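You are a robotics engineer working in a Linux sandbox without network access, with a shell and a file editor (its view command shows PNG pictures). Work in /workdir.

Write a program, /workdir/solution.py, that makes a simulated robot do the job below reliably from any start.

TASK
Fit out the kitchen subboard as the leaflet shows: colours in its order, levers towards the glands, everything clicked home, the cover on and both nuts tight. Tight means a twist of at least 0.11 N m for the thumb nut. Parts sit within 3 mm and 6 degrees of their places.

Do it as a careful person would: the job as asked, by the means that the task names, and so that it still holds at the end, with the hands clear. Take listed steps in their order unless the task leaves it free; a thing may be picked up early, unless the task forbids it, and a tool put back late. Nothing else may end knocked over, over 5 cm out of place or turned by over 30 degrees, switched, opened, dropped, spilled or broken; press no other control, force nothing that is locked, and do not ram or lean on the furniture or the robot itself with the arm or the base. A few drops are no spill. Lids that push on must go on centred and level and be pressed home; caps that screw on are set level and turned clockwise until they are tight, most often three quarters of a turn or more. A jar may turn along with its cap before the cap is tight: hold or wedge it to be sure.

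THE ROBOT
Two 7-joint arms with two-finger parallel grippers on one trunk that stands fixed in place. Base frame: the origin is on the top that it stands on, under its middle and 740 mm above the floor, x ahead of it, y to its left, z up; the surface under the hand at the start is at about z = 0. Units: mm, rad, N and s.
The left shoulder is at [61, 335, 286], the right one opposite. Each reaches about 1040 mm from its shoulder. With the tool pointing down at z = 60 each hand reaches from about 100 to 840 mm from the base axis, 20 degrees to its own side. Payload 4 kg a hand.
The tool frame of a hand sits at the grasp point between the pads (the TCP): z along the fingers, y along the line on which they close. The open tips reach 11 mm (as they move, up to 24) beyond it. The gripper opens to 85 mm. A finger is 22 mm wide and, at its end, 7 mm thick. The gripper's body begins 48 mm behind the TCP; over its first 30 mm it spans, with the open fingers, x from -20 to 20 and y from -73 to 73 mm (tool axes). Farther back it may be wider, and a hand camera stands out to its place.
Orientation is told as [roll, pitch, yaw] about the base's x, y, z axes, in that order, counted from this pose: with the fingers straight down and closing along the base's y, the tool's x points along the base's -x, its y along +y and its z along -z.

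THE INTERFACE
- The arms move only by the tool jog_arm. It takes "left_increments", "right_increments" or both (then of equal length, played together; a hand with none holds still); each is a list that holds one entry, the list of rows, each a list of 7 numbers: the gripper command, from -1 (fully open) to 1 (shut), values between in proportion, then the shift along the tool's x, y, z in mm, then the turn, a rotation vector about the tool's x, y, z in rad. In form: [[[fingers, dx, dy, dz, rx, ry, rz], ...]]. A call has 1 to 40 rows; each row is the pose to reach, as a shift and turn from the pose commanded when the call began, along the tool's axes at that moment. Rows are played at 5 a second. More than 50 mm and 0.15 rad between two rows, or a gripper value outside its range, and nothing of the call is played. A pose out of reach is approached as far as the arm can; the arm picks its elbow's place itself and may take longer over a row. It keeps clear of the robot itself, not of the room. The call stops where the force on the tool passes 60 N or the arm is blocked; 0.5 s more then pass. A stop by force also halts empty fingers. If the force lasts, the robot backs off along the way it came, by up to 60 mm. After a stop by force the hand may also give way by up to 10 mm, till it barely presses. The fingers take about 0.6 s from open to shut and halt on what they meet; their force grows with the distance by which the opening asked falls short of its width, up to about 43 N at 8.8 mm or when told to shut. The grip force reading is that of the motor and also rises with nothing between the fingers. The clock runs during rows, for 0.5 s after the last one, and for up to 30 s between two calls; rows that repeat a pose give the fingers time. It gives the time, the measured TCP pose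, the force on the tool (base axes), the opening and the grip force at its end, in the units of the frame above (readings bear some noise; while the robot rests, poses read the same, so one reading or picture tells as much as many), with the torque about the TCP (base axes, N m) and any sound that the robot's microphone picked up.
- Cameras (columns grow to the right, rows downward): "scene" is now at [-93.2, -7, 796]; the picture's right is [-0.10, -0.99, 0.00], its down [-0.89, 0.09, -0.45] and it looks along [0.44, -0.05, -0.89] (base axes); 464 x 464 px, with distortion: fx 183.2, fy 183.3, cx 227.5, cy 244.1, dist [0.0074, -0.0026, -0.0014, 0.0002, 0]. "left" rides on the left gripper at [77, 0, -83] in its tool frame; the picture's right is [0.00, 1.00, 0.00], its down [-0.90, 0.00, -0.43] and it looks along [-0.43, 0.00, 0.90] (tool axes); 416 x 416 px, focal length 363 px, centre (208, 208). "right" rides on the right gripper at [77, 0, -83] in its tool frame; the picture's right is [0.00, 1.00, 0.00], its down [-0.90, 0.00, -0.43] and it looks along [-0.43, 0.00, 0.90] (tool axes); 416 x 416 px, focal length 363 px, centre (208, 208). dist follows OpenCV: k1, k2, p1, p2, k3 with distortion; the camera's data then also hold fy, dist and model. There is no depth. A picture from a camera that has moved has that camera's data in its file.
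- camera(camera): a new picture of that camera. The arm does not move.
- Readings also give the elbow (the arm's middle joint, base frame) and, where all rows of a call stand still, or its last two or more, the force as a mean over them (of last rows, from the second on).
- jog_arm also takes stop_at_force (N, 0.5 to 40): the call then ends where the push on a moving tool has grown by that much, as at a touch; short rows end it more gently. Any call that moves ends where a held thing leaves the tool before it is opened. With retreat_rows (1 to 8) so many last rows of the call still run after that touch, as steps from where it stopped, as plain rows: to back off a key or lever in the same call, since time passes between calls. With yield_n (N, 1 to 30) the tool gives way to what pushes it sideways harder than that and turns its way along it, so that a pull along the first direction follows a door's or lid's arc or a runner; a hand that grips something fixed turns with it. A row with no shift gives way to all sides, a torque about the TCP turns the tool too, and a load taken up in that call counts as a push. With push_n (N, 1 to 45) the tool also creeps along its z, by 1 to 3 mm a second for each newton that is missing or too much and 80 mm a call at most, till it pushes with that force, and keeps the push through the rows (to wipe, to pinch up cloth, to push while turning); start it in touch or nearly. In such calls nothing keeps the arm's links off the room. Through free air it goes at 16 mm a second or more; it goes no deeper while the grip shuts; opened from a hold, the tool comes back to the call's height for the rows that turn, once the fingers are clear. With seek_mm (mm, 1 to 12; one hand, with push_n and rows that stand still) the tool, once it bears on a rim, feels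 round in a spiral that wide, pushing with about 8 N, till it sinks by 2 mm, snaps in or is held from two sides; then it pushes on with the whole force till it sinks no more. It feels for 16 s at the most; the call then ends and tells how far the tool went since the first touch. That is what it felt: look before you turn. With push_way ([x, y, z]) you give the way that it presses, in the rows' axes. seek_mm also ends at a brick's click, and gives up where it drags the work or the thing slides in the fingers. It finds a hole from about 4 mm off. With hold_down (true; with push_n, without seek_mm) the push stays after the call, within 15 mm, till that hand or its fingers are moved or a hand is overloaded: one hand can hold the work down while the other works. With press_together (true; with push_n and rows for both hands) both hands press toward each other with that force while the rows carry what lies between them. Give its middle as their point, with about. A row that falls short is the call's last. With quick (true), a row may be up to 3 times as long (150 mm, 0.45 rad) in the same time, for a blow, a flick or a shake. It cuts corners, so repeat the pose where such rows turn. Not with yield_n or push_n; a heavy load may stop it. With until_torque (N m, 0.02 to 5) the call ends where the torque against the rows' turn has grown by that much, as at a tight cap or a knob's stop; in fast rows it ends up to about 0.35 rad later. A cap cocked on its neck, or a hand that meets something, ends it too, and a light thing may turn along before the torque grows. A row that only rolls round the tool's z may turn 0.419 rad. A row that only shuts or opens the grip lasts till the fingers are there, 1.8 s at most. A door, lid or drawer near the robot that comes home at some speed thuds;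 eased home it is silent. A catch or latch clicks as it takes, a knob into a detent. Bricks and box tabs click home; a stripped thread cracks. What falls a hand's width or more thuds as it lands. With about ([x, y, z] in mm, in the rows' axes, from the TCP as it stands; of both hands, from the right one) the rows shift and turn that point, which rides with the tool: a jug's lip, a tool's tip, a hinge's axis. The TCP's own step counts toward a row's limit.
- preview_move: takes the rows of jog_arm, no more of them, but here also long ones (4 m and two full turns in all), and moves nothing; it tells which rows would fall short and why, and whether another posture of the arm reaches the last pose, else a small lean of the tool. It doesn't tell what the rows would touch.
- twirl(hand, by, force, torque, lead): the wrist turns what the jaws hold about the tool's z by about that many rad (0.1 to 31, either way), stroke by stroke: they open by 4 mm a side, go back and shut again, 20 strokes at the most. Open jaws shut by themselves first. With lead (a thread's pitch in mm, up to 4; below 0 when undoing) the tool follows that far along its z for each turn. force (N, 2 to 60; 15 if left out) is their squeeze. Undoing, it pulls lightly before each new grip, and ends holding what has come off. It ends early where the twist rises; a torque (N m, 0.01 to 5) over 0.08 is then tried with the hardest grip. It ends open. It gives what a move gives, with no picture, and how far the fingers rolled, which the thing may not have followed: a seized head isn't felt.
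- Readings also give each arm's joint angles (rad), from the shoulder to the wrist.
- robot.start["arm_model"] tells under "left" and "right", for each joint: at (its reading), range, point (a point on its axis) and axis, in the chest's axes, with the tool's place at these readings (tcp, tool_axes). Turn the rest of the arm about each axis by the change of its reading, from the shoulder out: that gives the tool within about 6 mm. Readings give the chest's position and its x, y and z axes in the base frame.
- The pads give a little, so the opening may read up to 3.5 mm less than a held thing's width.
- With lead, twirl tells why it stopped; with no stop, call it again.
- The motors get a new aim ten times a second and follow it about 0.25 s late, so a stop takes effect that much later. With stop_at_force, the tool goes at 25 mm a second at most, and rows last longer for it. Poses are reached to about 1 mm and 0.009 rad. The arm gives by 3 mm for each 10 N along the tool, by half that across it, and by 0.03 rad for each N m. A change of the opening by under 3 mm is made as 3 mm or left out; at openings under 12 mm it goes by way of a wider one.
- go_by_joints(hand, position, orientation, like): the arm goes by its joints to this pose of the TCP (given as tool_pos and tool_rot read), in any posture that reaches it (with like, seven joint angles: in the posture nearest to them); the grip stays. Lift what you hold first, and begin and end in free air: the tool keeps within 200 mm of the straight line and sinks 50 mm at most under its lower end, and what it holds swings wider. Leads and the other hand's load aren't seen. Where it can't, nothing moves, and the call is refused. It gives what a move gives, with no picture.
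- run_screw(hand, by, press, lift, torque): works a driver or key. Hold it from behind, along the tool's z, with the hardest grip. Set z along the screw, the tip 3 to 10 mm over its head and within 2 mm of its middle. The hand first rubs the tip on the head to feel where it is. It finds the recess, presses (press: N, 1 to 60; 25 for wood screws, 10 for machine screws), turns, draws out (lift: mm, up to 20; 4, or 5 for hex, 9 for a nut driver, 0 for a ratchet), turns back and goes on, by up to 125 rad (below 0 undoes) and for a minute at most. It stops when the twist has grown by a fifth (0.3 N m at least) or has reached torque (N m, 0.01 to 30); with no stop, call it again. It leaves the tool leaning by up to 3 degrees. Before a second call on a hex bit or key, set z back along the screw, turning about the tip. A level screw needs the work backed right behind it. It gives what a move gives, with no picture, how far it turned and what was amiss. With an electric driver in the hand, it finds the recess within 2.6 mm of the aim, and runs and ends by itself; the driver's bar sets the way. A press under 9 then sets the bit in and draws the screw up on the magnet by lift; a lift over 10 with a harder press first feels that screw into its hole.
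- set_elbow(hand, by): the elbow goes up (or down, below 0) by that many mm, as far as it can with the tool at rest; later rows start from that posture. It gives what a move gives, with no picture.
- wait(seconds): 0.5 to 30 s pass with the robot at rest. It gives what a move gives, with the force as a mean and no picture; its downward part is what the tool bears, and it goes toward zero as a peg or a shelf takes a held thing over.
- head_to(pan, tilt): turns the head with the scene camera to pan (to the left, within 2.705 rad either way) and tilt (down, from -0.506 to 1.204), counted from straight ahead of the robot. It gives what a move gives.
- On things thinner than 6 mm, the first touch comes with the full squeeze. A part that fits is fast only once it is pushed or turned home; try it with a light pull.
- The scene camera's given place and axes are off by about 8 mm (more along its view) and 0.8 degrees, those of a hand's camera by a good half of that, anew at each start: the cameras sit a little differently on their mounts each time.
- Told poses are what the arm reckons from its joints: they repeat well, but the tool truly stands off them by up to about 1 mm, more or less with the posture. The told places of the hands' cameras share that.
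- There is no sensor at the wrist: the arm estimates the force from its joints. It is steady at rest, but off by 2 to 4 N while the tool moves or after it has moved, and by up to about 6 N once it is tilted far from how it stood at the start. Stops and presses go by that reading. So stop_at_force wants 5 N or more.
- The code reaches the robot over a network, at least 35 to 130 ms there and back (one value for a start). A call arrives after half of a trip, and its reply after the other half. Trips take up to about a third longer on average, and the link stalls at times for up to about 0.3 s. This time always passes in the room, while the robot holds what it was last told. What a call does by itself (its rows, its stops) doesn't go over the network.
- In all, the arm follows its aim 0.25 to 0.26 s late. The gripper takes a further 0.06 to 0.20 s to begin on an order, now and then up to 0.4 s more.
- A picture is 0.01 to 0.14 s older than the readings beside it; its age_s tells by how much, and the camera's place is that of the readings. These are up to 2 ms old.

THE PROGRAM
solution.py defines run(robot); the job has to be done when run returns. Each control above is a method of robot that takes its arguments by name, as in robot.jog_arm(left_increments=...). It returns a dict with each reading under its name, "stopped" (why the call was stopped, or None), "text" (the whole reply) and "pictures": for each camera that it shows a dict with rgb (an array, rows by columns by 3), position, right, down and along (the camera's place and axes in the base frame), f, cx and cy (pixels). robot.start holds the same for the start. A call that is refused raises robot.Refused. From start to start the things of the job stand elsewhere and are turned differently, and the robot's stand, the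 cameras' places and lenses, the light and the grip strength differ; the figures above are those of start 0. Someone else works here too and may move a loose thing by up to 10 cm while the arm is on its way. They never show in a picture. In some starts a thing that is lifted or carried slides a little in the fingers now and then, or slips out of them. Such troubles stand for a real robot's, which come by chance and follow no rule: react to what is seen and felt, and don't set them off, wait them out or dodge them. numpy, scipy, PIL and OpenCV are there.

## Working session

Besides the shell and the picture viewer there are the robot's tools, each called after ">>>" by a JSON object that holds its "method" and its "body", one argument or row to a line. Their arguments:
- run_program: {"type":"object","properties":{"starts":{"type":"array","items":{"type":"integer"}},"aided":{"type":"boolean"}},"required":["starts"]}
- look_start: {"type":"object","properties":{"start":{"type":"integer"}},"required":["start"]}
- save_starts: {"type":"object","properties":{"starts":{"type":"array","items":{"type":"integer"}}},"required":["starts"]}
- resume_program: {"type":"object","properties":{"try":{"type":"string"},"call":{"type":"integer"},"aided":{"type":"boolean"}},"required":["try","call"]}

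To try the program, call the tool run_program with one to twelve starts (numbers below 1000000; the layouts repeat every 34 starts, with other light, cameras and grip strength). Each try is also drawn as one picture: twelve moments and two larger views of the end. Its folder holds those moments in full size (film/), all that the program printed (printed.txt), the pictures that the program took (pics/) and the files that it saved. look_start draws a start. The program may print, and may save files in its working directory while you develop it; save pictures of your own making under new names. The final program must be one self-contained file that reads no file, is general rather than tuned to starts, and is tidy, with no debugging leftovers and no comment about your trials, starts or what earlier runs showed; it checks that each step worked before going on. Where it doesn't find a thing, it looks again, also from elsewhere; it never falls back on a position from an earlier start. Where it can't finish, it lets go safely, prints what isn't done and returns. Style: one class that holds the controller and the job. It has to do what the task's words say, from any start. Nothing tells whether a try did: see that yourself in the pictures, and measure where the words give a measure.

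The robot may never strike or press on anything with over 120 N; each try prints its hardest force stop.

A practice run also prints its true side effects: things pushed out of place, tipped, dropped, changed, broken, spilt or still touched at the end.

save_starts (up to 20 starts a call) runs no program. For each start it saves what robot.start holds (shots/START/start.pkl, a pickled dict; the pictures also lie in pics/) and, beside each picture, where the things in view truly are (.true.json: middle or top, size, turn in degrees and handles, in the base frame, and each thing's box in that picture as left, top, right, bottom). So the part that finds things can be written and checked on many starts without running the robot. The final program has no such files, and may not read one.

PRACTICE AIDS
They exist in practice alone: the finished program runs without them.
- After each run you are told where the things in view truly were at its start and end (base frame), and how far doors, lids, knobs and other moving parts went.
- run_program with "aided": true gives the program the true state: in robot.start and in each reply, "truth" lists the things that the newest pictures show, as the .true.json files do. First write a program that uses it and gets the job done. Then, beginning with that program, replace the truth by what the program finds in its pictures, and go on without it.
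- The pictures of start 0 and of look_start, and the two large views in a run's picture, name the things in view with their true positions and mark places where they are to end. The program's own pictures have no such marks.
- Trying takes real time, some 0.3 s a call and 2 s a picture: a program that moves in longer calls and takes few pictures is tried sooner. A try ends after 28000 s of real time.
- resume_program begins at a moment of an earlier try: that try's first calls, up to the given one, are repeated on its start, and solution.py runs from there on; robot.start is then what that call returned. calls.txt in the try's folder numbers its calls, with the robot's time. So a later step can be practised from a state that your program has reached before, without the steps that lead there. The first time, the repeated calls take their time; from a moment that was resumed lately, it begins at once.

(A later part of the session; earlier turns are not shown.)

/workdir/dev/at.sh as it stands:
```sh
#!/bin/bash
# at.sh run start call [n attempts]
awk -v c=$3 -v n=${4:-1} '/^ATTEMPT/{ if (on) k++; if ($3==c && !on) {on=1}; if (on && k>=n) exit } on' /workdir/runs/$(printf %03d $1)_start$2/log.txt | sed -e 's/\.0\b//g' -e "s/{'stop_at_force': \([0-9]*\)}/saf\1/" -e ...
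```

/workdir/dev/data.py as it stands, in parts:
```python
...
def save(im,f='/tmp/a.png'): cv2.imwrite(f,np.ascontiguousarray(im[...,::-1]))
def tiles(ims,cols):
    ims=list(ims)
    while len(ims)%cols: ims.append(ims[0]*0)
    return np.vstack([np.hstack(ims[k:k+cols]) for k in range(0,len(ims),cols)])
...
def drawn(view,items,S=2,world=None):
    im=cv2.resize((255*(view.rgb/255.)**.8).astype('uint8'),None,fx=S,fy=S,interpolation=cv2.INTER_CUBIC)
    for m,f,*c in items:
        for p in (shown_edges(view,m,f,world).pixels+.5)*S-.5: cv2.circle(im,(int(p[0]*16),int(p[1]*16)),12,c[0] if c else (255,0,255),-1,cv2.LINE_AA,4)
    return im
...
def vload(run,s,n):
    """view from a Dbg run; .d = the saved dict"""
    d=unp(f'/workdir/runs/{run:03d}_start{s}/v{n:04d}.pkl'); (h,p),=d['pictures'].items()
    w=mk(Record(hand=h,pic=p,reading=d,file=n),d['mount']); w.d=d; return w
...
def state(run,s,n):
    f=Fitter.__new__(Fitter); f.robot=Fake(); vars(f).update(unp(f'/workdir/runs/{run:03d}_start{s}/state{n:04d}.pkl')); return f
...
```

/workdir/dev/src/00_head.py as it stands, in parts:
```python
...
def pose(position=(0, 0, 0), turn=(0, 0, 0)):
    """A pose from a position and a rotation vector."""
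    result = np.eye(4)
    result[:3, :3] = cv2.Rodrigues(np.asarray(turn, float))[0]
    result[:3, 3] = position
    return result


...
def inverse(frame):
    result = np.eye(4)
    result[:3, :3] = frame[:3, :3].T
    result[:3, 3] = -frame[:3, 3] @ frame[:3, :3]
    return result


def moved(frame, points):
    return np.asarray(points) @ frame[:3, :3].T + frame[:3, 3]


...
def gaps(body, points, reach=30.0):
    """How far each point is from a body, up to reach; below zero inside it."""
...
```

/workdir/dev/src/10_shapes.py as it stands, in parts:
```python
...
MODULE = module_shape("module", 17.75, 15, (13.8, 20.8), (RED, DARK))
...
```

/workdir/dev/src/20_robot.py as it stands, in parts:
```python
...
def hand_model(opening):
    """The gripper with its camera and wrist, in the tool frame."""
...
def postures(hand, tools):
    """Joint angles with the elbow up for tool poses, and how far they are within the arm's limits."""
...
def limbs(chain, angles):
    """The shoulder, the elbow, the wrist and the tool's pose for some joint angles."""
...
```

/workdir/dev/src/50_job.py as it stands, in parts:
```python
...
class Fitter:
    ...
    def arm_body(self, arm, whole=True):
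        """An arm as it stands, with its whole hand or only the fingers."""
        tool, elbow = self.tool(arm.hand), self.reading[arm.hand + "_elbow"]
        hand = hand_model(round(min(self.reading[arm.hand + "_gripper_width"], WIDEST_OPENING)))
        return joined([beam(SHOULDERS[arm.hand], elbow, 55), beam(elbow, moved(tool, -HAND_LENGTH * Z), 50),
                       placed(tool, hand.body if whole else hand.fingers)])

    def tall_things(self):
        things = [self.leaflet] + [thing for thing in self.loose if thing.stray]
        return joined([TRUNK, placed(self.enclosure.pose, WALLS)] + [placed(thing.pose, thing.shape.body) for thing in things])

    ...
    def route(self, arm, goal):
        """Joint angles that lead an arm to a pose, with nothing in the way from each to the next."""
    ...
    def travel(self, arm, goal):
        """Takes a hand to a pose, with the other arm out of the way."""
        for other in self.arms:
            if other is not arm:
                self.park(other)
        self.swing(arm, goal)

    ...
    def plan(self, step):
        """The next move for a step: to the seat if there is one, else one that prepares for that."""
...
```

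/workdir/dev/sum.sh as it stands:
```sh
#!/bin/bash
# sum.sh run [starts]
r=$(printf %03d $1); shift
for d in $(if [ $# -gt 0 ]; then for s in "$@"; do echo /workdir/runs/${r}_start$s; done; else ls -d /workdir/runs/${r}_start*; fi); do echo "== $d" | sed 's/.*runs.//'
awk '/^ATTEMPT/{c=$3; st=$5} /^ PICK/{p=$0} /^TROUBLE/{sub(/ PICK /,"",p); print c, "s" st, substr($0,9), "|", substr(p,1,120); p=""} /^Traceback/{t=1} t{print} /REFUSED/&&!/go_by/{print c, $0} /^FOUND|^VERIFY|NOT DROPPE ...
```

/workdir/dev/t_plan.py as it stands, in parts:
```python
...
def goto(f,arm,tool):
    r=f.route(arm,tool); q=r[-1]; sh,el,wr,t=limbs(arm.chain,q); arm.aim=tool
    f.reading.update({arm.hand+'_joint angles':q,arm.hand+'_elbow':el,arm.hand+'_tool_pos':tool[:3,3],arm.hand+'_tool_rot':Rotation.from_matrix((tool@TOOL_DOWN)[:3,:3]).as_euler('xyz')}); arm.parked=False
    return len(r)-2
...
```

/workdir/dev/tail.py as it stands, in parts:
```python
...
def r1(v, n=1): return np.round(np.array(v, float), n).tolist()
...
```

>>> {"method": "run_program", "body": {
  "starts": [2,7,6,8,12,17],
  "aided": true
}}

```text
start 2: the program ran to its end; ended at 1785 s after 651 calls; force stops 0; side effects: none; picture: runs/018_start2/film.png
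truly, at the start (base frame, mm): cable gland middle [432.0, -222.0, 10.0], turned -38.0 degrees; cable gland middle [181.0, -232.0, 10.0], turned 150.0 degrees; cable gland middle [237.0, -320.0, 10.0], turned -134.0 degrees; cable gland middle [403.0, -368.0, 10.0], turned 18.0 degrees; board cover middle [238.0, -529.0, 23.0], turned -162.0 degrees; red main switch middle [187.0, 353.0, 18.0], turned -26.0 degrees; black safety module middle [82.0, 131.0, 18.0], turned 52.0 degrees; green breaker middle [348.0, 219.0, 38.0], turned -87.0 degrees; green breaker middle [238.0, 143.0, 38.0], turned -79.0 degrees; blue breaker middle [351.0, 115.0, 38.0], turned -90.0 degrees; blue breaker middle [192.0, 251.0, 38.0], turned -98.0 degrees; blue breaker middle [367.0, 171.0, 38.0], turned -100.0 degrees; orange breaker middle [109.0, 6.0, 38.0], turned -68.0 degrees; yellow breaker middle [354.0, 280.0, 38.0], turned -92.0 degrees; yellow breaker middle [222.0, 200.0, 38.0], turned -82.0 degrees; end bracket middle [466.0, 79.0, 5.0], turned -168.0 degrees
truly, at the end (base frame, mm): cable gland middle [239.0, -163.0, 20.0], turned -90.0 degrees; cable gland middle [239.0, -37.0, 20.0], turned 90.0 degrees; cable gland middle [239.0, -79.0, 20.0], turned 90.0 degrees; cable gland middle [239.0, -121.0, 20.0], turned 90.0 degrees; board cover middle [327.0, -99.0, 53.0], turned -90.0 degrees; red main switch middle [327.0, -10.0, 45.0], turned -91.0 degrees; black safety module middle [327.0, -46.0, 45.0], turned -90.0 degrees; green breaker middle [327.0, -73.0, 45.0], turned -90.0 degrees; green breaker middle [327.0, -91.0, 45.0], turned -90.0 degrees; blue breaker middle [327.0, -109.0, 45.0], turned -90.0 degrees; blue breaker middle [327.0, -127.0, 45.0],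 turned -90.0 degrees; blue breaker middle [327.0, -145.0, 45.0], turned -90.0 degrees; orange breaker middle [327.0, -163.0, 45.0], turned -90.0 degrees; yellow breaker middle [327.0, -181.0, 45.0], turned -90.0 degrees; yellow breaker middle [327.0, -199.0, 45.0], turned -90.0 degrees; blue neutral bar middle [389.0, -58.0, 29.0], turned -90.0 degrees
left 0 troubles 2 calls 648 pictures 154 real 1706 cpu 157

start 7: the program ran to its end; ended at 1865 s after 672 calls; force stops 0; side effects: none; picture: runs/018_start7/film.png
truly, at the start (base frame, mm): cable gland middle [123.0, 134.0, 10.0], turned 45.0 degrees; cable gland middle [455.0, 136.0, 10.0], turned -113.0 degrees; cable gland middle [178.0, 183.0, 10.0], turned -153.0 degrees; cable gland middle [448.0, -28.0, 10.0], turned -119.0 degrees; board cover middle [306.0, -355.0, 23.0], turned 81.0 degrees; red main switch middle [607.0, 330.0, 18.0], turned -60.0 degrees; black safety module middle [469.0, 619.0, 18.0], turned 42.0 degrees; green breaker middle [367.0, 414.0, 38.0], turned -99.0 degrees; green breaker middle [169.0, 353.0, 38.0], turned -100.0 degrees; blue breaker middle [407.0, 315.0, 38.0], turned -83.0 degrees; blue breaker middle [197.0, 451.0, 38.0], turned -87.0 degrees; blue breaker middle [297.0, 349.0, 38.0], turned -69.0 degrees; orange breaker middle [227.0, 279.0, 38.0], turned -85.0 degrees; yellow breaker middle [341.0, 479.0, 38.0], turned -72.0 degrees; yellow breaker middle [254.0, 403.0, 38.0], turned -100.0 degrees; end bracket middle [647.0, 488.0, 5.0], turned 127.0 degrees
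truly, at the end (base frame, mm): board cover middle [327.0, 99.0, 53.0], turned -90.0 degrees; red main switch middle [327.0, 190.0, 45.0], turned -90.0 degrees; black safety module middle [327.0, 154.0, 45.0], turned -90.0 degrees; green breaker middle [327.0, 127.0, 45.0], turned -90.0 degrees; green breaker middle [327.0, 109.0, 45.0], turned -90.0 degrees; blue breaker middle [327.0, 73.0, 45.0], turned -90.0 degrees; blue breaker middle [327.0, 55.0, 45.0], turned -90.0 degrees; blue breaker middle [327.0, 91.0, 45.0], turned -90.0 degrees; orange breaker middle [327.0, 37.0, 45.0], turned -90.0 degrees; yellow breaker middle [327.0, 19.0, 45.0], turned -90.0 degrees; yellow breaker middle [327.0, 1.0, 45.0], turned -90.0 degrees; thumb nut middle [391.0, -16.0, 70.0], turned -44.0 degrees; thumb nut middle [263.0, 216.0, 70.0], turned 157.0 degrees
left 0 troubles 3 calls 672 pictures 158 real 1805 cpu 215

start 6: the program ran to its end; ended at 822 s after 350 calls; force stops 0; side effects: wb module1 is still touched; picture: runs/018_start6/film.png
truly, at the start (base frame, mm): cable gland middle [308.0, -459.0, 10.0], turned 138.0 degrees; cable gland middle [89.0, -227.0, 10.0], turned -24.0 degrees; board cover middle [331.0, -752.0, 23.0], turned 165.0 degrees; red main switch middle [161.0, 138.0, 18.0], turned -126.0 degrees; black safety module middle [415.0, 240.0, 18.0], turned 87.0 degrees; green breaker middle [465.0, -32.0, 38.0], turned -97.0 degrees; green breaker middle [230.0, -57.0, 38.0], turned -85.0 degrees; blue breaker middle [425.0, -136.0, 38.0], turned -111.0 degrees; blue breaker middle [348.0, 27.0, 38.0], turned -88.0 degrees; blue breaker middle [333.0, -81.0, 38.0], turned -93.0 degrees; orange breaker middle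 [216.0, -97.0, 38.0], turned -88.0 degrees; yellow breaker middle [345.0, 89.0, 38.0], turned -95.0 degrees; yellow breaker middle [229.0, 29.0, 38.0], turned -100.0 degrees; end bracket middle [114.0, -3.0, 5.0], turned 150.0 degrees; blue neutral bar middle [452.0, 45.0, 7.0], turned 95.0 degrees; green earth bar middle [578.0, 19.0, 7.0], turned 62.0 degrees
truly, at the end (base frame, mm): board cover middle [331.0, -753.0, 23.0], turned 165.0 degrees; red main switch middle [327.0, -210.0, 45.0], turned -90.0 degrees; black safety module middle [547.0, 118.0, 123.0], turned -165.0 degrees; green breaker middle [465.0, -32.0, 38.0], turned -97.0 degrees; blue breaker middle [425.0, -136.0, 38.0], turned -111.0 degrees; blue breaker middle [348.0, 27.0, 38.0], turned -88.0 degrees; blue breaker middle [333.0, -81.0, 38.0], turned -93.0 degrees; yellow breaker middle [345.0, 89.0, 38.0], turned -95.0 degrees; end bracket middle [114.0, -3.0, 5.0], turned 150.0 degrees; blue neutral bar middle [389.0, -258.0, 29.0], turned 90.0 degrees; green earth bar middle [389.0, -342.0, 29.0], turned -90.0 degrees; thumb nut middle [380.0, -490.0, 8.0], turned 56.0 degrees
left 13 troubles 8 calls 326 pictures 75 real 849 cpu 155

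start 8: the program ran to its end; ended at 500 s after 163 calls; force stops 0; side effects: wb neutral is still touched; picture: runs/018_start8/film.png
truly, at the start (base frame, mm): cable gland middle [118.0, 110.0, 10.0], turned 135.0 degrees; cable gland middle [504.0, 18.0, 10.0], turned -177.0 degrees; cable gland middle [22.0, 248.0, 10.0], turned -61.0 degrees; board cover middle [385.0, -204.0, 23.0], turned 150.0 degrees; red main switch middle [329.0, 647.0, 18.0], turned -65.0 degrees; black safety module middle [94.0, 641.0, 18.0], turned -10.0 degrees; green breaker middle [343.0, 520.0, 38.0], turned -85.0 degrees; green breaker middle [218.0, 449.0, 38.0], turned -85.0 degrees; blue breaker middle [355.0, 385.0, 38.0], turned -84.0 degrees; blue breaker middle [348.0, 447.0, 38.0], turned -103.0 degrees; orange breaker middle [197.0, 404.0, 38.0], turned -97.0 degrees; yellow breaker middle [351.0, 569.0, 38.0], turned -92.0 degrees; yellow breaker middle [190.0, 535.0, 38.0], turned -103.0 degrees; end bracket middle [139.0, 265.0, 5.0], turned -101.0 degrees; blue neutral bar middle [430.0, 570.0, 7.0], turned 105.0 degrees; green earth bar middle [638.0, 595.0, 7.0], turned 116.0 degrees
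truly, at the end (base frame, mm): cable gland middle [118.0, 110.0, 10.0], turned 135.0 degrees; cable gland middle [22.0, 248.0, 10.0], turned -61.0 degrees; board cover middle [329.0, -134.0, 23.0], turned 149.0 degrees; red main switch middle [329.0, 647.0, 18.0], turned -65.0 degrees; black safety module middle [94.0, 641.0, 18.0], turned -10.0 degrees; green breaker middle [218.0, 449.0, 38.0], turned -85.0 degrees; blue breaker middle [355.0, 385.0, 38.0], turned -84.0 degrees; blue breaker middle [348.0, 447.0, 38.0], turned -103.0 degrees; orange breaker middle [197.0, 404.0, 38.0], turned -97.0 degrees; yellow breaker middle [351.0, 569.0, 38.0], turned -92.0 degrees; end bracket middle [139.0, 265.0, 5.0], turned -101.0 degrees; blue neutral bar middle [574.0, -101.0, 60.0], turned -30.0 degrees; green earth bar middle [638.0, 595.0, 7.0], turned 116.0 degrees; thumb nut middle [131.0, 173.0, 8.0], turned -81.0 degrees; thumb nut middle [333.0, -3.0, 8.0], turned 39.0 degrees; leaflet middle [528.0, 283.0, 133.0], turned -94.0 degrees
left 20 troubles 7 calls 161 pictures 46 real 589 cpu 121

start 12: the program ran to its end; ended at 1775 s after 629 calls; force stops 0; side effects: none; picture: runs/018_start12/film.png
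truly, at the start (base frame, mm): cable gland middle [204.0, 134.0, 10.0], turned 118.0 degrees; board cover middle [283.0, -49.0, 23.0], turned 15.0 degrees; red main switch middle [555.0, 696.0, 18.0], turned -85.0 degrees; black safety module middle [104.0, 732.0, 18.0], turned 157.0 degrees; green breaker middle [354.0, 616.0, 38.0], turned -85.0 degrees; green breaker middle [178.0, 559.0, 38.0], turned -80.0 degrees; blue breaker middle [377.0, 489.0, 38.0], turned -91.0 degrees; blue breaker middle [216.0, 692.0, 38.0], turned -90.0 degrees; blue breaker middle [416.0, 568.0, 38.0], turned -98.0 degrees; orange breaker middle [280.0, 536.0, 38.0], turned -87.0 degrees; yellow breaker middle [360.0, 663.0, 38.0], turned -88.0 degrees; yellow breaker middle [221.0, 636.0, 38.0], turned -85.0 degrees; end bracket middle [406.0, 743.0, 5.0], turned -54.0 degrees; blue neutral bar middle [328.0, 751.0, 7.0], turned -112.0 degrees; green earth bar middle [535.0, 596.0, 7.0], turned -57.0 degrees; thumb nut middle [186.0, 240.0, 8.0], turned 39.0 degrees
truly, at the end (base frame, mm): board cover middle [326.0, 301.0, 53.0], turned 90.0 degrees; red main switch middle [327.0, 390.0, 45.0], turned -90.0 degrees; black safety module middle [327.0, 354.0, 45.0], turned -90.0 degrees; green breaker middle [327.0, 327.0, 45.0], turned -90.0 degrees; green breaker middle [327.0, 309.0, 45.0], turned -90.0 degrees; blue breaker middle [327.0, 255.0, 45.0], turned -90.0 degrees; blue breaker middle [327.0, 273.0, 45.0], turned -90.0 degrees; blue breaker middle [327.0, 291.0, 45.0], turned -90.0 degrees; orange breaker middle [327.0, 237.0, 45.0], turned -90.0 degrees; yellow breaker middle [327.0, 219.0, 45.0], turned -90.0 degrees; yellow breaker middle [327.0, 201.0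, 45.0], turned -90.0 degrees; thumb nut middle [263.0, 416.0, 70.0], turned 127.0 degrees; thumb nut middle [391.0, 184.0, 70.0], turned -21.0 degrees
left 0 troubles 1 calls 629 pictures 144 real 1716 cpu 171

start 17: the program ran to its end; ended at 1895 s after 674 calls; force stops 0; side effects: none; picture: runs/018_start17/film.png
truly, at the start (base frame, mm): cable gland middle [378.0, 554.0, 10.0], turned 41.0 degrees; cable gland middle [273.0, 323.0, 10.0], turned -101.0 degrees; cable gland middle [158.0, 236.0, 10.0], turned -38.0 degrees; cable gland middle [168.0, 369.0, 10.0], turned 11.0 degrees; board cover middle [270.0, -181.0, 23.0], turned 121.0 degrees; red main switch middle [778.0, 580.0, 18.0], turned 3.0 degrees; black safety module middle [580.0, 622.0, 18.0], turned -162.0 degrees; green breaker middle [642.0, 361.0, 38.0], turned -138.0 degrees; green breaker middle [351.0, 474.0, 38.0], turned -168.0 degrees; blue breaker middle [553.0, 295.0, 38.0], turned -122.0 degrees; blue breaker middle [525.0, 541.0, 38.0], turned -121.0 degrees; blue breaker middle [512.0, 399.0, 38.0], turned -122.0 degrees; orange breaker middle [418.0, 400.0, 38.0], turned -109.0 degrees; yellow breaker middle [602.0, 462.0, 38.0], turned -138.0 degrees; yellow breaker middle [539.0, 454.0, 38.0], turned -138.0 degrees; end bracket middle [590.0, 335.0, 5.0], turned -127.0 degrees
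truly, at the end (base frame, mm): board cover middle [371.0, 193.0, 53.0], turned -135.0 degrees; red main switch middle [436.0, 257.0, 45.0], turned -135.0 degrees; black safety module middle [411.0, 231.0, 45.0], turned -135.0 degrees; green breaker middle [392.0, 212.0, 45.0], turned -135.0 degrees; green breaker middle [379.0, 199.0, 45.0], turned -135.0 degrees; blue breaker middle [354.0, 174.0, 45.0], turned -135.0 degrees; blue breaker middle [366.0, 187.0, 45.0], turned -135.0 degrees; blue breaker middle [341.0, 161.0, 45.0], turned -135.0 degrees; orange breaker middle [328.0, 148.0, 45.0], turned -135.0 degrees; yellow breaker middle [315.0, 136.0, 45.0], turned -136.0 degrees; yellow breaker middle [303.0, 123.0, 45.0], turned -135.0 degrees; thumb nut middle [336.0, 66.0, 70.0], turned -94.0 degrees; thumb nut middle [409.0, 320.0, 70.0], turned 150.0 degrees
left 0 troubles 3 calls 674 pictures 160 real 1864 cpu 197
```

```bash
cd /workdir; dev/sum.sh 18
```

```text
018_start12
   FOUND 1 views ['gland@[506,0,10] yaw90 up[0,0,1] s0.79'] 
261 s6 the hand was held up on its way | left red module@[554,696,17.7] yaw-10 up[1,0,0] s0.70 w45 tilt 30>60 cost 44 open 61 to [587,-39,2.
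   FOUND 1 views ['red module@[494,682,17.7] yaw70 up[1,0,0] s0.67'] 
018_start17
68 s0 the blue bar couldn't be taken as planned | right blue bar@[401,-89,7.4] yaw30 up[0,1,0] s1.00 w56 tilt 30>60 cost 79 open 72 to [259,448,3]
146 s1 the green bar couldn't be taken as planned | right green bar@[401,-89,7.4] yaw30 up[0,1,0] s1.00 w56 tilt 30>60 cost 79 open 72 to [259,448,3]
348 s7 no clear way for the arm was found | left black module@[579,622,17.8] yaw168 up[1,0,0] s0.60 w49 tilt 7>8 cost 42 open 65 to [462,-99,2
   VERIFY 590 end bracket True 3
018_start2
368 s11 the blue breaker has toppled in the fingers | left blue breaker@[367,171,37.9] yaw-99 up[0,0,1] s0.56 w45 tilt 0>0 cost 10 open 61 SEAT
368 s11 the blue breaker slipped out | 
   FOUND 1 views ['blue breaker@[367,204,8.7] yaw-60 up[1,0,0] s0.60'] 
   VERIFY 581 end bracket True 3
018_start6
198 s4 the gland couldn't be taken as planned | left gland@[89,-227,10] yaw156 up[0,0,1] s0.56 w11 tilt 22>23 cost 31 open 27 SEAT
290 s7 the arm didn't get where it should | right black module@[415,239,17.7] yaw-45 up[1,0,0] s0.61 w45 tilt 3>3 cost 31 open 61 to [547,158,1
294 s7 the arm didn't get where it should | right black module@[415,239,17.7] yaw-45 up[1,0,0] s0.61 w49 tilt 0>0 cost 31 open 65 to [585,120,1
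296 s7 the arm didn't get where it should | right black module@[415,239,17.7] yaw-45 up[1,0,0] s0.61 w49 tilt 0>0 cost 32 open 65 to [580,101,1
297 s7 the arm didn't get where it should | right black module@[415,239,17.7] yaw-45 up[1,0,0] s0.61 w45 tilt 3>3 cost 32 open 61 to [580,101,1
315 s7 no clear way for the arm was found | right black module@[546.6,120,17.3] yaw-30 up[1,0,0] s1.00 w45 tilt 60>30 cost 37 open 61 SEAT
315 s7 no clear way for the arm was found | 
315 s7 no clear way for the arm was found | 
018_start7
64 s0 the blue bar has slid in the fingers | left blue bar@[270,576,7.2] yaw135 up[0,1,0] s0.49 w56 tilt 45>45 cost 64 open 72 to [428,-160,2]
469 s13 the orange breaker has toppled in the fingers | right orange breaker@[226,278,37.9] yaw-85 up[0,0,1] s0.48 w45 tilt 0>0 cost 10 open 61 SEAT
469 s13 the orange breaker slipped out | 
   FOUND 9 views ['orange breaker@[222,277,38] yaw-94 up[0,0,1] s0.45'] 
   VERIFY 597 end bracket True 3
018_start8
SURVEY 253.4 pictures 31 cpu 92 enc [326,200,0.4] 
85 s0 the hand was held up on its way | left blue bar@[430,569.7,7.1] yaw106 up[0,1,0] s0.53 w56 tilt 30>60 cost 57 open 72 to [547,-99,2]
106 s0 the hand was held up on its way | left blue bar@[467,-59,7.1] yaw-30 up[0,1,0] s1.00 w56 tilt 30>60 cost 62 open 72 to [227,-60,2]
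127 s0 the hand was held up on its way | left blue bar@[467,-59,7.1] yaw-60 up[0,1,0] s1.00 w56 tilt 30>60 cost 74 open 72 to [587,-99,2]
127 s0 the hand was held up on its way | 
127 s0 the hand was held up on its way | 
127 s0 the hand was held up on its way | 
127 s0 the hand was held up on its way | 
```

```bash
cd /workdir; W=170 dev/at.sh 18 8 85 1 | grep -v "go_\|picture" | tail -22; echo; W=170 dev/at.sh 18 6 290 2; W=170 dev/at.sh 18 6 315 1
```

```text
ATTEMPT call 85 step 0 blue bar t253 cpu 92
 PICK left blue bar@[430,569.7,7.1] yaw106 up[0,1,0] s0.53 w56 tilt 30>60 cost 57 open 72 to [547,-99,2]
 again blue bar@[429.6,570.4,7.1] yaw106 up[0,1,0] s0.71 shift [-0.3,0.7,0]
 88 t267 l jog 2r [0,0,0] -> [459.6,577.9,127.9] F [0,1,1] w 72.4
 89 t272 l jog 7r [31.8,-0.9,100.8] saf10 -> [437.2,572.6,24.6] F [0,0,2] w 72.4
 90 t273 l jog 2r [0,0,0] -> [437.3,572.6,24.9] F [0,0,2] w 56.1
 truth-est (tool) [0.4,0.4,0.2] tilt 90 est 89.9
 measure shift [-0.16,0.05,0] turn [0,0,0] support 0.8
 92 t276 l jog 7r [-52.5,0.1,-90.7] -> [437.4,572.5,129.7] F [0,-1,0] w 56.1
 truth-est (tool) [0.6,-0.3,0.9] tilt 1 est 0.7
 measure shift [0,0,0] turn [0,0,0] support 0.72
 97 t292 l jog 7r [-84.1,-0.5,48.6] saf10 -> [582.7,-86.7,70.2] F [1,0,0] w 56.1 STOP
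TROUBLE the hand was held up on its way
 98 t294 l jog 4r [53.4,20.7,-20.1] -> [556.2,-84.6,124.9] F [0,1,2] w 56.1
 measure shift [0,0,0] turn [0,0,0] support 0.68
 103 t310 l jog 7r [49.2,-0.1,83.5] saf10 -> [463.3,-66,32.6] F [1,0,0] w 56.1
 104 t311 l jog 2r [8.2,-0.1,13.7] saf7 -> [463.4,-66.6,24.6] F [1,0,-2] w 56.1 STOP
 over [0.3,-1.94,0.02] [0,-0.3,0]
 105 t312 l jog 2r [0,0,0] -> [463.5,-66.5,24.6] F [1,1,-2] w 72.8
 106 t314 l jog 7r [-32.7,0.1,-100.6] -> [451.5,-87,127.9] F [1,0,-2] w 72.8

ATTEMPT call 290 step 7 black module t694 cpu 113
 PICK right black module@[415.5,239.6,17.7] yaw-45 up[1,0,0] s0.61 w45 tilt 3>3 cost 31 open 61 to [547,158,19]
 291 t704 r go_ -> [488.6,-61.3,126.5] F [-1,0,-1] w 85.1
 REFUSED go_by_joints it found no way there; nothing moved
 292 t706 r go_ -> [489.4,101.1,123.4] F [-1,0,-2] w 85.1
 REFUSED go_by_joints it found no way there; nothing moved
 293 t708 r go_ -> [461.9,186,124.1] F [-2,-2,-1] w 85.1
 REFUSED go_by_joints it found no way there; nothing moved
 294 t709 r go_ -> [440.9,227.4,124.9] F [0,-1,-1] w 85.1
 REFUSED go_by_joints it found no way there; nothing moved
TROUBLE the arm didn't get where it should
ATTEMPT call 294 step 7 black module t709 cpu 121
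 PICK right black module@[415.5,239.6,17.7] yaw-45 up[1,0,0] s0.61 w49 tilt 0>0 cost 31 open 65 to [585,120,19]
 REFUSED go_by_joints it found no way there; nothing moved
 295 t719 r go_ -> [408.3,232.3,124.7] F [-1,-1,-1] w 85.1
 REFUSED go_by_joints it found no way there; nothing moved
 REFUSED go_by_joints it found no way there; nothing moved
 296 t721 r go_ -> [401.4,232.4,124.6] F [-1,-1,-1] w 85.1
 REFUSED go_by_joints it found no way there; nothing moved
TROUBLE the arm didn't get where it should
ATTEMPT call 315 step 7 black module t792 cpu 150
 PICK right black module@[546.6,120,17.3] yaw-30 up[1,0,0] s1.00 w45 tilt 60>30 cost 37 open 61 SEAT
 316 t794 l go_ -> [339.3,310.5,340.6] F [0,0,0] w 61.1
 317 t798 r go_ -> [302.4,-522.8,282] F [-2,-1,-2] w 85.1
 318 t801 r go_ -> [369.8,-231.6,224.4] F [-1,-1,-1] w 85.1
 319 t804 r go_ -> [151.3,-13.3,169.8] F [-2,0,-2] w 85.1
 320 t808 r go_ -> [478.8,158.8,125.5] F [-2,-1,-1] w 85.1
 321 picture right
 again black module@[548.5,118.7,17.4] yaw-28 up[1,0,0] s1.00 shift [1.8,-1.4,0]
 322 t810 r jog 2r [0,0,0] -> [478.7,158.9,125.7] F [-1,-1,-1] w 61.1
 323 t815 r jog 7r [-63.7,-0.2,84.1] saf10 -> [514.8,139.1,28.4] F [-1,0,-3] w 61.1
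 324 t817 r jog 2r [0,0,0] -> [514.7,139.2,28.5] F [-2,0,-2] w 44.9
 325 picture right
 truth-est (tool) [-0.1,-0.2,-1.1] tilt 90 est 89.8
 measure shift [0.13,0.03,0] turn [0,0,0] support 0.64
 326 t822 r jog 7r [91.2,0.5,-52.7] -> [513.8,137.8,133.3] F [-1,0,-4] w 44.9
TROUBLE no clear way for the arm was found
TROUBLE no clear way for the arm was found
TROUBLE no clear way for the arm was found
```

```bash
cd /workdir; W=170 dev/at.sh 18 12 261 1 | grep -v "picture" | tail -22;  W=150 dev/at.sh 18 2 368 1 | head -20; W=150 dev/at.sh 18 7 469 1 | head -16
```

```text
ATTEMPT call 261 step 6 red module t638 cpu 119
 PICK left red module@[554.5,696.9,17.7] yaw-10 up[1,0,0] s0.70 w45 tilt 30>60 cost 44 open 61 to [587,-39,2]
 262 t644 r go_ -> [545.7,-184.9,231.9] F [0,2,0] w 85.2
 263 t647 r go_ -> [368.9,-581.4,303.7] F [0,2,0] w 85.2
 264 t650 r go_ -> [36.7,-613.5,339.9] F [1,1,0] w 85.2
 265 t656 l go_ -> [558.6,640.1,129.5] F [-1,1,1] w 84.8
 again red module@[555.8,696.6,17.6] yaw62 up[1,0,0] s0.70 shift [1.3,-0.4,0]
 267 t658 l jog 2r [0,0,0] -> [559,639.4,129.3] F [-1,0,1] w 60.8
 268 t663 l jog 6r [-26.6,1.5,90.1] saf10 -> [560.2,658.9,48.3] F [0,-1,1] w 60.8 STOP
TROUBLE the hand was held up on its way
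 269 t664 l jog 5r [24.1,-1.3,-80] -> [559.8,638.9,129.7] F [-1,-1,0] w 60.8
SEARCH call 269 ['red module'] [[556,697,18]]
 270 t666 l jog 2r [0,0,0] -> [559.9,638.9,129.6] F [-1,-1,0] w 84.8
 271 t669 l go_ -> [546.4,706.1,333] F [0,-1,0] w 84.8
 new red module@[494.7,682.2,17.7] yaw70 up[1,0,0] s0.67
FOUND 1 views ['red module@[494.7,682.2,17.7] yaw70 up[1,0,0] s0.67'] missing []
ATTEMPT call 368 step 11 blue breaker t843 cpu 109
 PICK left blue breaker@[367.1,171.4,37.9] yaw-99 up[0,0,1] s0.56 w45 tilt 0>0 cost 10 open 61 SEAT
 369 t847 l go_ -> [366.1,167.2,127.2] F [1,-1,-1] w 85.2
 370 picture left
 again blue breaker@[367,171.3,37.9] yaw-100 up[0,0,1] s0.56 shift [-0.1,-0.1,0]
 371 t849 l jog 2r [0,0,0] -> [366.2,166.9,126.9] F [1,-1,-1] w 60.8
 372 t852 l jog 5r [0.4,0.2,54.1] saf10 -> [366.3,166.7,73.2] F [0,1,0] w 60.8
 373 t854 l jog 2r [0,0,0] -> [366.4,166.6,73.3] F [0,2,1] w 45
 374 picture left
 truth-est (tool) [0.8,0.1,-0.1] tilt 0 est 0.6
 measure shift [-0.89,-0.15,0] turn [0,0,0] support 0.54
 375 t856 l jog 7r [0,0.4,-105] -> [365.9,167.2,177.7] F [1,1,-1] w 17.1 STOP
TROUBLE the blue breaker has toppled in the fingers
 376 t863 l go_ -> [553.1,279.5,178.2] F [0,-1,0] w 0
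TROUBLE the blue breaker slipped out
SEARCH call 376 ['blue breaker'] [[553,280,178]]
 377 t864 l jog 2r [0,0,0] -> [552.7,279.4,178] F [0,1,0] w 84.9
 378 t866 l go_ -> [605.3,319.9,326.2] F [1,0,0] w 84.9
 379 picture left
 new blue breaker@[367.7,204.1,8.7] yaw-60 up[1,0,0] s0.60
ATTEMPT call 469 step 13 orange breaker t1044 cpu 123
 PICK right orange breaker@[226.6,278.9,37.9] yaw-85 up[0,0,1] s0.48 w45 tilt 0>0 cost 10 open 61 SEAT
 470 t1048 r go_ -> [227.1,274.5,126.6] F [0,1,-2] w 84.8
 471 picture right
 again orange breaker@[226.5,279,37.9] yaw-85 up[0,0,1] s0.48 shift [-0.1,0.2,-0.1]
 472 t1050 r jog 2r [0,0,0] -> [226.8,274.5,126.9] F [0,1,-2] w 60.8
 473 t1054 r jog 5r [0,0,53.6] saf10 -> [226.8,274.3,73.5] F [-1,3,1] w 60.8
 474 t1055 r jog 2r [0,0,0] -> [226.9,274.4,73.8] F [0,3,0] w 44.8
 475 picture right
 truth-est (tool) [-0.2,0.8,0.2] tilt 0 est 0.1
 measure shift [-0.07,-0.2,0.01] turn [0,0,0] support 0.34
 476 t1057 r jog 7r [0.2,-0.1,-104.8] -> [226.5,274.6,178] F [0,2,-1] w 26 STOP
TROUBLE the orange breaker has toppled in the fingers
 477 t1063 r go_ -> [317.6,-125.5,169.7] F [-2,2,-1] w 0
TROUBLE the orange breaker slipped out
SEARCH call 477 ['orange breaker'] [[318,-126,170]]
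```

```bash
cd /workdir; grep -h "^   97 \|^   268 " runs/018_start8/log.txt runs/018_start12/log.txt | grep stopped | cut -c1-520; grep -h "stopped=" runs/018_start*/log.txt | sed 's/.*stopped=//' | sed 's/[0-9.]\+/N/g' | cut -c1-200 | sort | uniq -c; W=170 dev/at.sh 18 8 127 1 | grep -v "picture\|truth\|measure" | tail -22
```

```text
   97 t292 l jog 7r [-84.1, -0.5, 48.6] {'stop_at_force': 10} -> [582.7, -86.7, 70.2] F [1.0, -0.0, 0.0] w 56.1 stopped=stopped in row 7 (left hand): the arm was blocked (forearm on something outside); the commanded pose is now the measured one
   268 t663 l jog 6r [-26.6, 1.5, 90.1] {'stop_at_force': 10} -> [560.2, 658.9, 48.3] F [-0.0, -1.0, 1.0] w 60.8 stopped=stopped in row 6 (left hand): the force on the tool changed by as much as was asked; the commanded pose now lies on the row's line, as far along as the tool got
      4 stopped in row N (left hand): the arm was blocked (forearm on something outside); the commanded pose is now the measured one
     77 stopped in row N (left hand): the force on the tool changed by as much as was asked; the commanded pose now lies on the row's line, as far along as the tool got
      1 stopped in row N (left hand): the force on the tool changed by as much as was asked; the commanded pose now lies on the row's line, as far along as the tool got heard=snap
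      1 stopped in row N (left hand): the held thing left the tool; the commanded pose is now the measured one
     36 stopped in row N (right hand): the force on the tool changed by as much as was asked; the commanded pose now lies on the row's line, as far along as the tool got
      1 stopped in row N (right hand): the held thing left the tool; the commanded pose is now the measured one
     16 the twist at the wrist rose to the torque asked for fingers rolled=N
 140 t409 l jog 5r [79.1,0.3,-48] -> [569.7,-99.5,127.2] F [2,2,-2] w 56.1
 141 t421 l go_ -> [292,-89.4,199.1] F [0,0,-1] w 56.1
 142 t428 l go_ -> [554.3,-90.3,246.8] F [-1,-1,1] w 56.1
 143 t429 l go_ -> [555.9,-84,127] F [0,-1,3] w 56.1
 145 t435 l jog 7r [-83.6,-0.1,49.4] saf10 -> [582,-87.7,72] F [0,0,1] w 56.1 STOP
TROUBLE the hand was held up on its way
 146 t437 l jog 4r [53.7,20.9,-19.9] -> [555.7,-85.2,126.7] F [1,0,1] w 56.1
 147 t440 l go_ -> [554,-90.9,246.8] F [0,0,1] w 56.1
 148 t447 l go_ -> [292.2,-89.9,199.5] F [1,-1,-1] w 56.1
 149 t456 l go_ -> [569.6,-99.5,126.6] F [1,1,-1] w 56.1
 151 t462 l jog 7r [-83.5,-0.5,48.9] saf10 -> [570.8,-99.7,34] F [0,0,6] w 56.1
TROUBLE the hand was held up on its way
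 152 t463 l jog 5r [79.5,-0.2,-48.1] -> [569.1,-98.4,123] F [2,1,-2] w 56.1
 153 t476 l go_ -> [290.6,-91.4,199.6] F [1,1,-1] w 56.1
 154 t482 l go_ -> [554.6,-90.2,246.5] F [-2,0,1] w 56.1
 155 t483 l go_ -> [555.6,-84.6,127.2] F [0,1,2] w 56.1
 157 t489 l jog 7r [-85.3,0.3,47.7] saf10 -> [582.7,-83.7,73.2] F [-1,-1,2] w 56.1 STOP
TROUBLE the hand was held up on its way
 158 t490 l jog 3r [53.9,19.8,-15.8] -> [555.3,-84,126.8] F [0,0,2] w 56.1
 159 t493 l go_ -> [556,-83.5,126.9] F [0,0,2] w 56.1
 161 t500 l jog 7r [-85.5,0.2,46.7] saf10 -> [583,-84.5,73] F [0,0,1] w 56.1 STOP
TROUBLE the hand was held up on its way
```

View /workdir/runs/018_start8/film.png

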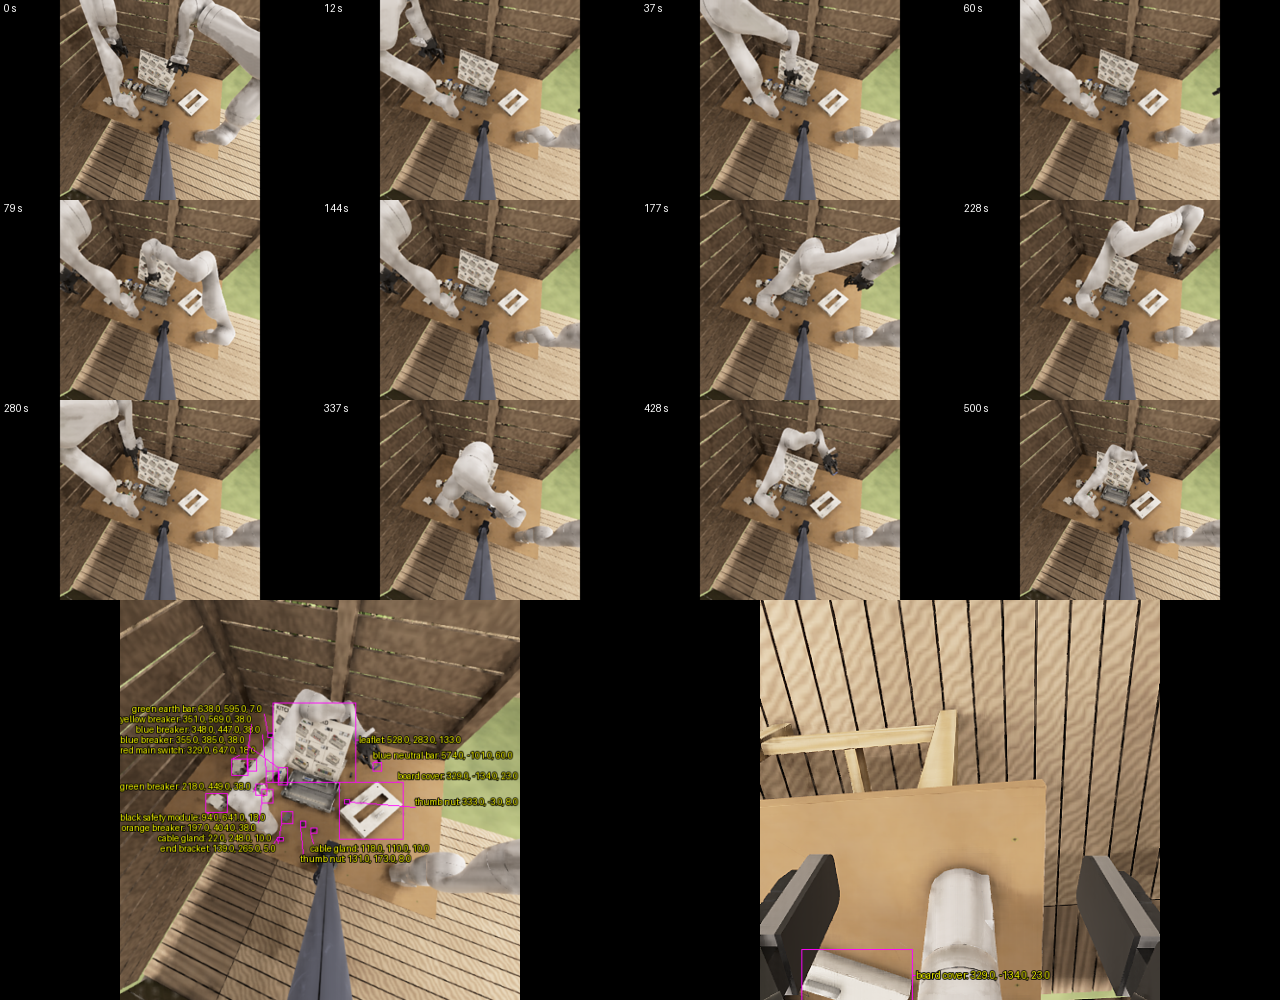

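```bash
cd /workdir/dev; export OMP_NUM_THREADS=1; cat > t_x.py <<'E'
from t_plan import *
def parts(f,arm,q,world):
    sh,el,wr,tool=limbs(arm.chain,q); P=moved(tool,hand_model(45).sparse); up,fo=np.linspace(sh,el,10),np.linspace(el,wr,8)
    return r1([P[:,2].min()-90,gaps(world,P).min()-15,gaps(world,np.vstack([up[5:],fo]),90).min()-58,np.linalg.norm(P[::4,None]-up[:7],axis=2).min()-75],0)
for s,n in ((6,315),(17,348)):
    f=state(18,s,n); f.swing=lambda arm,tool:goto(f,arm,tool); m=f.plan(f.steps[0]); a=m.arm; print(s,a.hand,r1(m.take.tool[:3,3]),r1(m.put.tool[:3,3]),'leaf',r1(f.leaflet.pose[:3,3]))
    try:
        f.travel(a,m.take.empty[-1]); goto(f,a,m.take.loaded[-1]); a.held=Record(shape=m.thing.shape,width=m.width,pose=inverse(m.grasp))
    except RuntimeError as e: print('early',e)
    o=[x for x in f.arms if x is not a][0]; print('other',r1(o.aim[:3,3]))
    for t in (m.take.empty[-1],m.take.loaded[-1],m.put.loaded[-1]):
        q=postures(a.hand,t[None])[0][0]; print(r1(t[:3,3]),r1(q,2),'tall',parts(f,a,q,f.tall_things()),'arm',parts(f,a,q,f.arm_body(o)))
    try: print(len(f.route(a,m.put.loaded[-1])))
    except RuntimeError as e: print(e)
ims=[]
for n in (266,272):
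    w=vload(18,12,n if n==266 else 271); ims.append(drawn(w,[(t.shape,t.pose) for t in w.d['loose'] if t.shape is MODULE],1)); print([ (t['name'],t['centre']) for t in w.d['truth'] if 'red' in t['name']])
save(tiles(ims,2))
E
python3 t_x.py; cd ..; W=150 dev/at.sh 18 17 348 1 | head -20; grep -n -i "moved\|someone" runs/018_start12/*.txt | head -5
```

```text
6 right [512.5, 139.8, 28.3] [327.1, -257.1, 83.9] leaf [486.3, -388.1, 0.2]
other [339.9, 310.6, 340.0]
[478.7, 159.3, 125.6] [1.28, 1.18, 0.0, 0.95, 1.01, 1.48, -2.17] tall [14.0, 15.0, 32.0, 287.0] arm [14.0, 15.0, 20.0, 287.0]
[512.5, 139.8, 133.7] [1.23, 1.15, 0.0, 1.0, 1.04, 1.43, -2.16] tall [22.0, 15.0, 32.0, 285.0] arm [22.0, 1.0, -10.0, 285.0]
[327.1, -260.1, 182.5] [-0.29, 0.2, 0.0, 2.28, -0.64, 0.93, -0.82] tall [67.0, 15.0, 32.0, 117.0] arm [67.0, 15.0, 32.0, 117.0]
no clear way for the arm was found
17 left [604.3, 589.9, 26.5] [460.4, -144.1, 28.8] leaf [573.2, 147.2, 0.2]
other [339.9, -311.1, 340.3]
[606.1, 584.3, 127.7] [-0.36, 0.83, 0.0, 1.18, 0.14, 1.13, 1.56] tall [14.0, 15.0, 32.0, 273.0] arm [14.0, 15.0, 32.0, 273.0]
[604.3, 589.9, 131.4] [-0.37, 0.83, 0.0, 1.17, 0.14, 1.13, 1.57] tall [18.0, 15.0, 32.0, 274.0] arm [18.0, 15.0, 32.0, 274.0]
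[460.4, -144.1, 131.4] [0.89, 1.01, 0.0, 0.78, 0.02, 1.47, 0.16] tall [18.0, 4.0, 32.0, 303.0] arm [18.0, 15.0, 32.0, 303.0]
no clear way for the arm was found
[('red main switch', [555.0, 696.0, 18.0])]
ATTEMPT call 348 step 7 black module t843 cpu 142
 PICK left black module@[579.8,622.5,17.8] yaw168 up[1,0,0] s0.60 w49 tilt 7>8 cost 42 open 65 to [462,-99,20]
 349 t852 l go_ -> [606.3,584.7,127.5] F [0,-1,1] w 85
 350 picture left
 again black module@[579.7,622.7,17.7] yaw149 up[1,0,0] s0.60 shift [-0.1,0.2,0]
 351 t854 l jog 2r [0,0,0] -> [606.4,584.3,127] F [1,-1,1] w 65.1
 352 t859 l jog 6r [7.5,0.6,100.8] saf10 -> [603.6,589.2,25.7] F [0,-2,1] w 65.1
 353 t861 l jog 2r [0,0,0] -> [603.8,589.5,26.8] F [0,-2,1] w 49.1
 354 picture left
 truth-est (tool) [0.3,0.2,0.4] tilt 90 est 89.8
 measure shift [0.28,-0.01,0] turn [0,0,0] support 0.43
 355 t863 l jog 7r [-13.8,-0.1,-104.1] -> [604,589.7,131.9] F [0,0,-1] w 49.1
TROUBLE no clear way for the arm was found
 356 t874 l go_ -> [286.4,422.3,130.3] F [3,-1,-2] w 49.1
 357 picture left
 truth-est (tool) [-0.5,0,0.3] tilt 90 est 90
 measure shift [0,0,0] turn [0,0,0] support 0.35
 358 t879 l jog 7r [12.5,-0.2,94.7] saf10 -> [286.2,422.4,35.3] F [1,-2,-1] w 49.1
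 359 t880 l jog 2r [2.2,0,16] saf7 -> [285.7,422.4,26.8] F [1,0,-2] w 49.1 STOP
 over [-2.01,0.65,-0.11] [0.1,0,0]Traceback (most recent call last):
  File "/workdir/dev/t_x.py", line 17, in <module>
    w=vload(18,12,n if n==266 else 271); ims.append(drawn(w,[(t.shape,t.pose) for t in w.d['loose'] if t.shape is MODULE],1)); print([ (t['name'],t['centre']) for t in w.d['truth'] if 'red' in t['name']])
  File "/workdir/dev/data.py", line 58, in vload
    d=unp(f'/workdir/runs/{run:03d}_start{s}/v{n:04d}.pkl'); (h,p),=d['pictures'].items()
  File "/workdir/dev/data.py", line 55, in unp
    def unp(f): return Un(open(f,'rb')).load()
                          ~~~~^^^^^^^^
FileNotFoundError: [Errno 2] No such file or directory: '/workdir/runs/018_start12/v0271.pkl'
```

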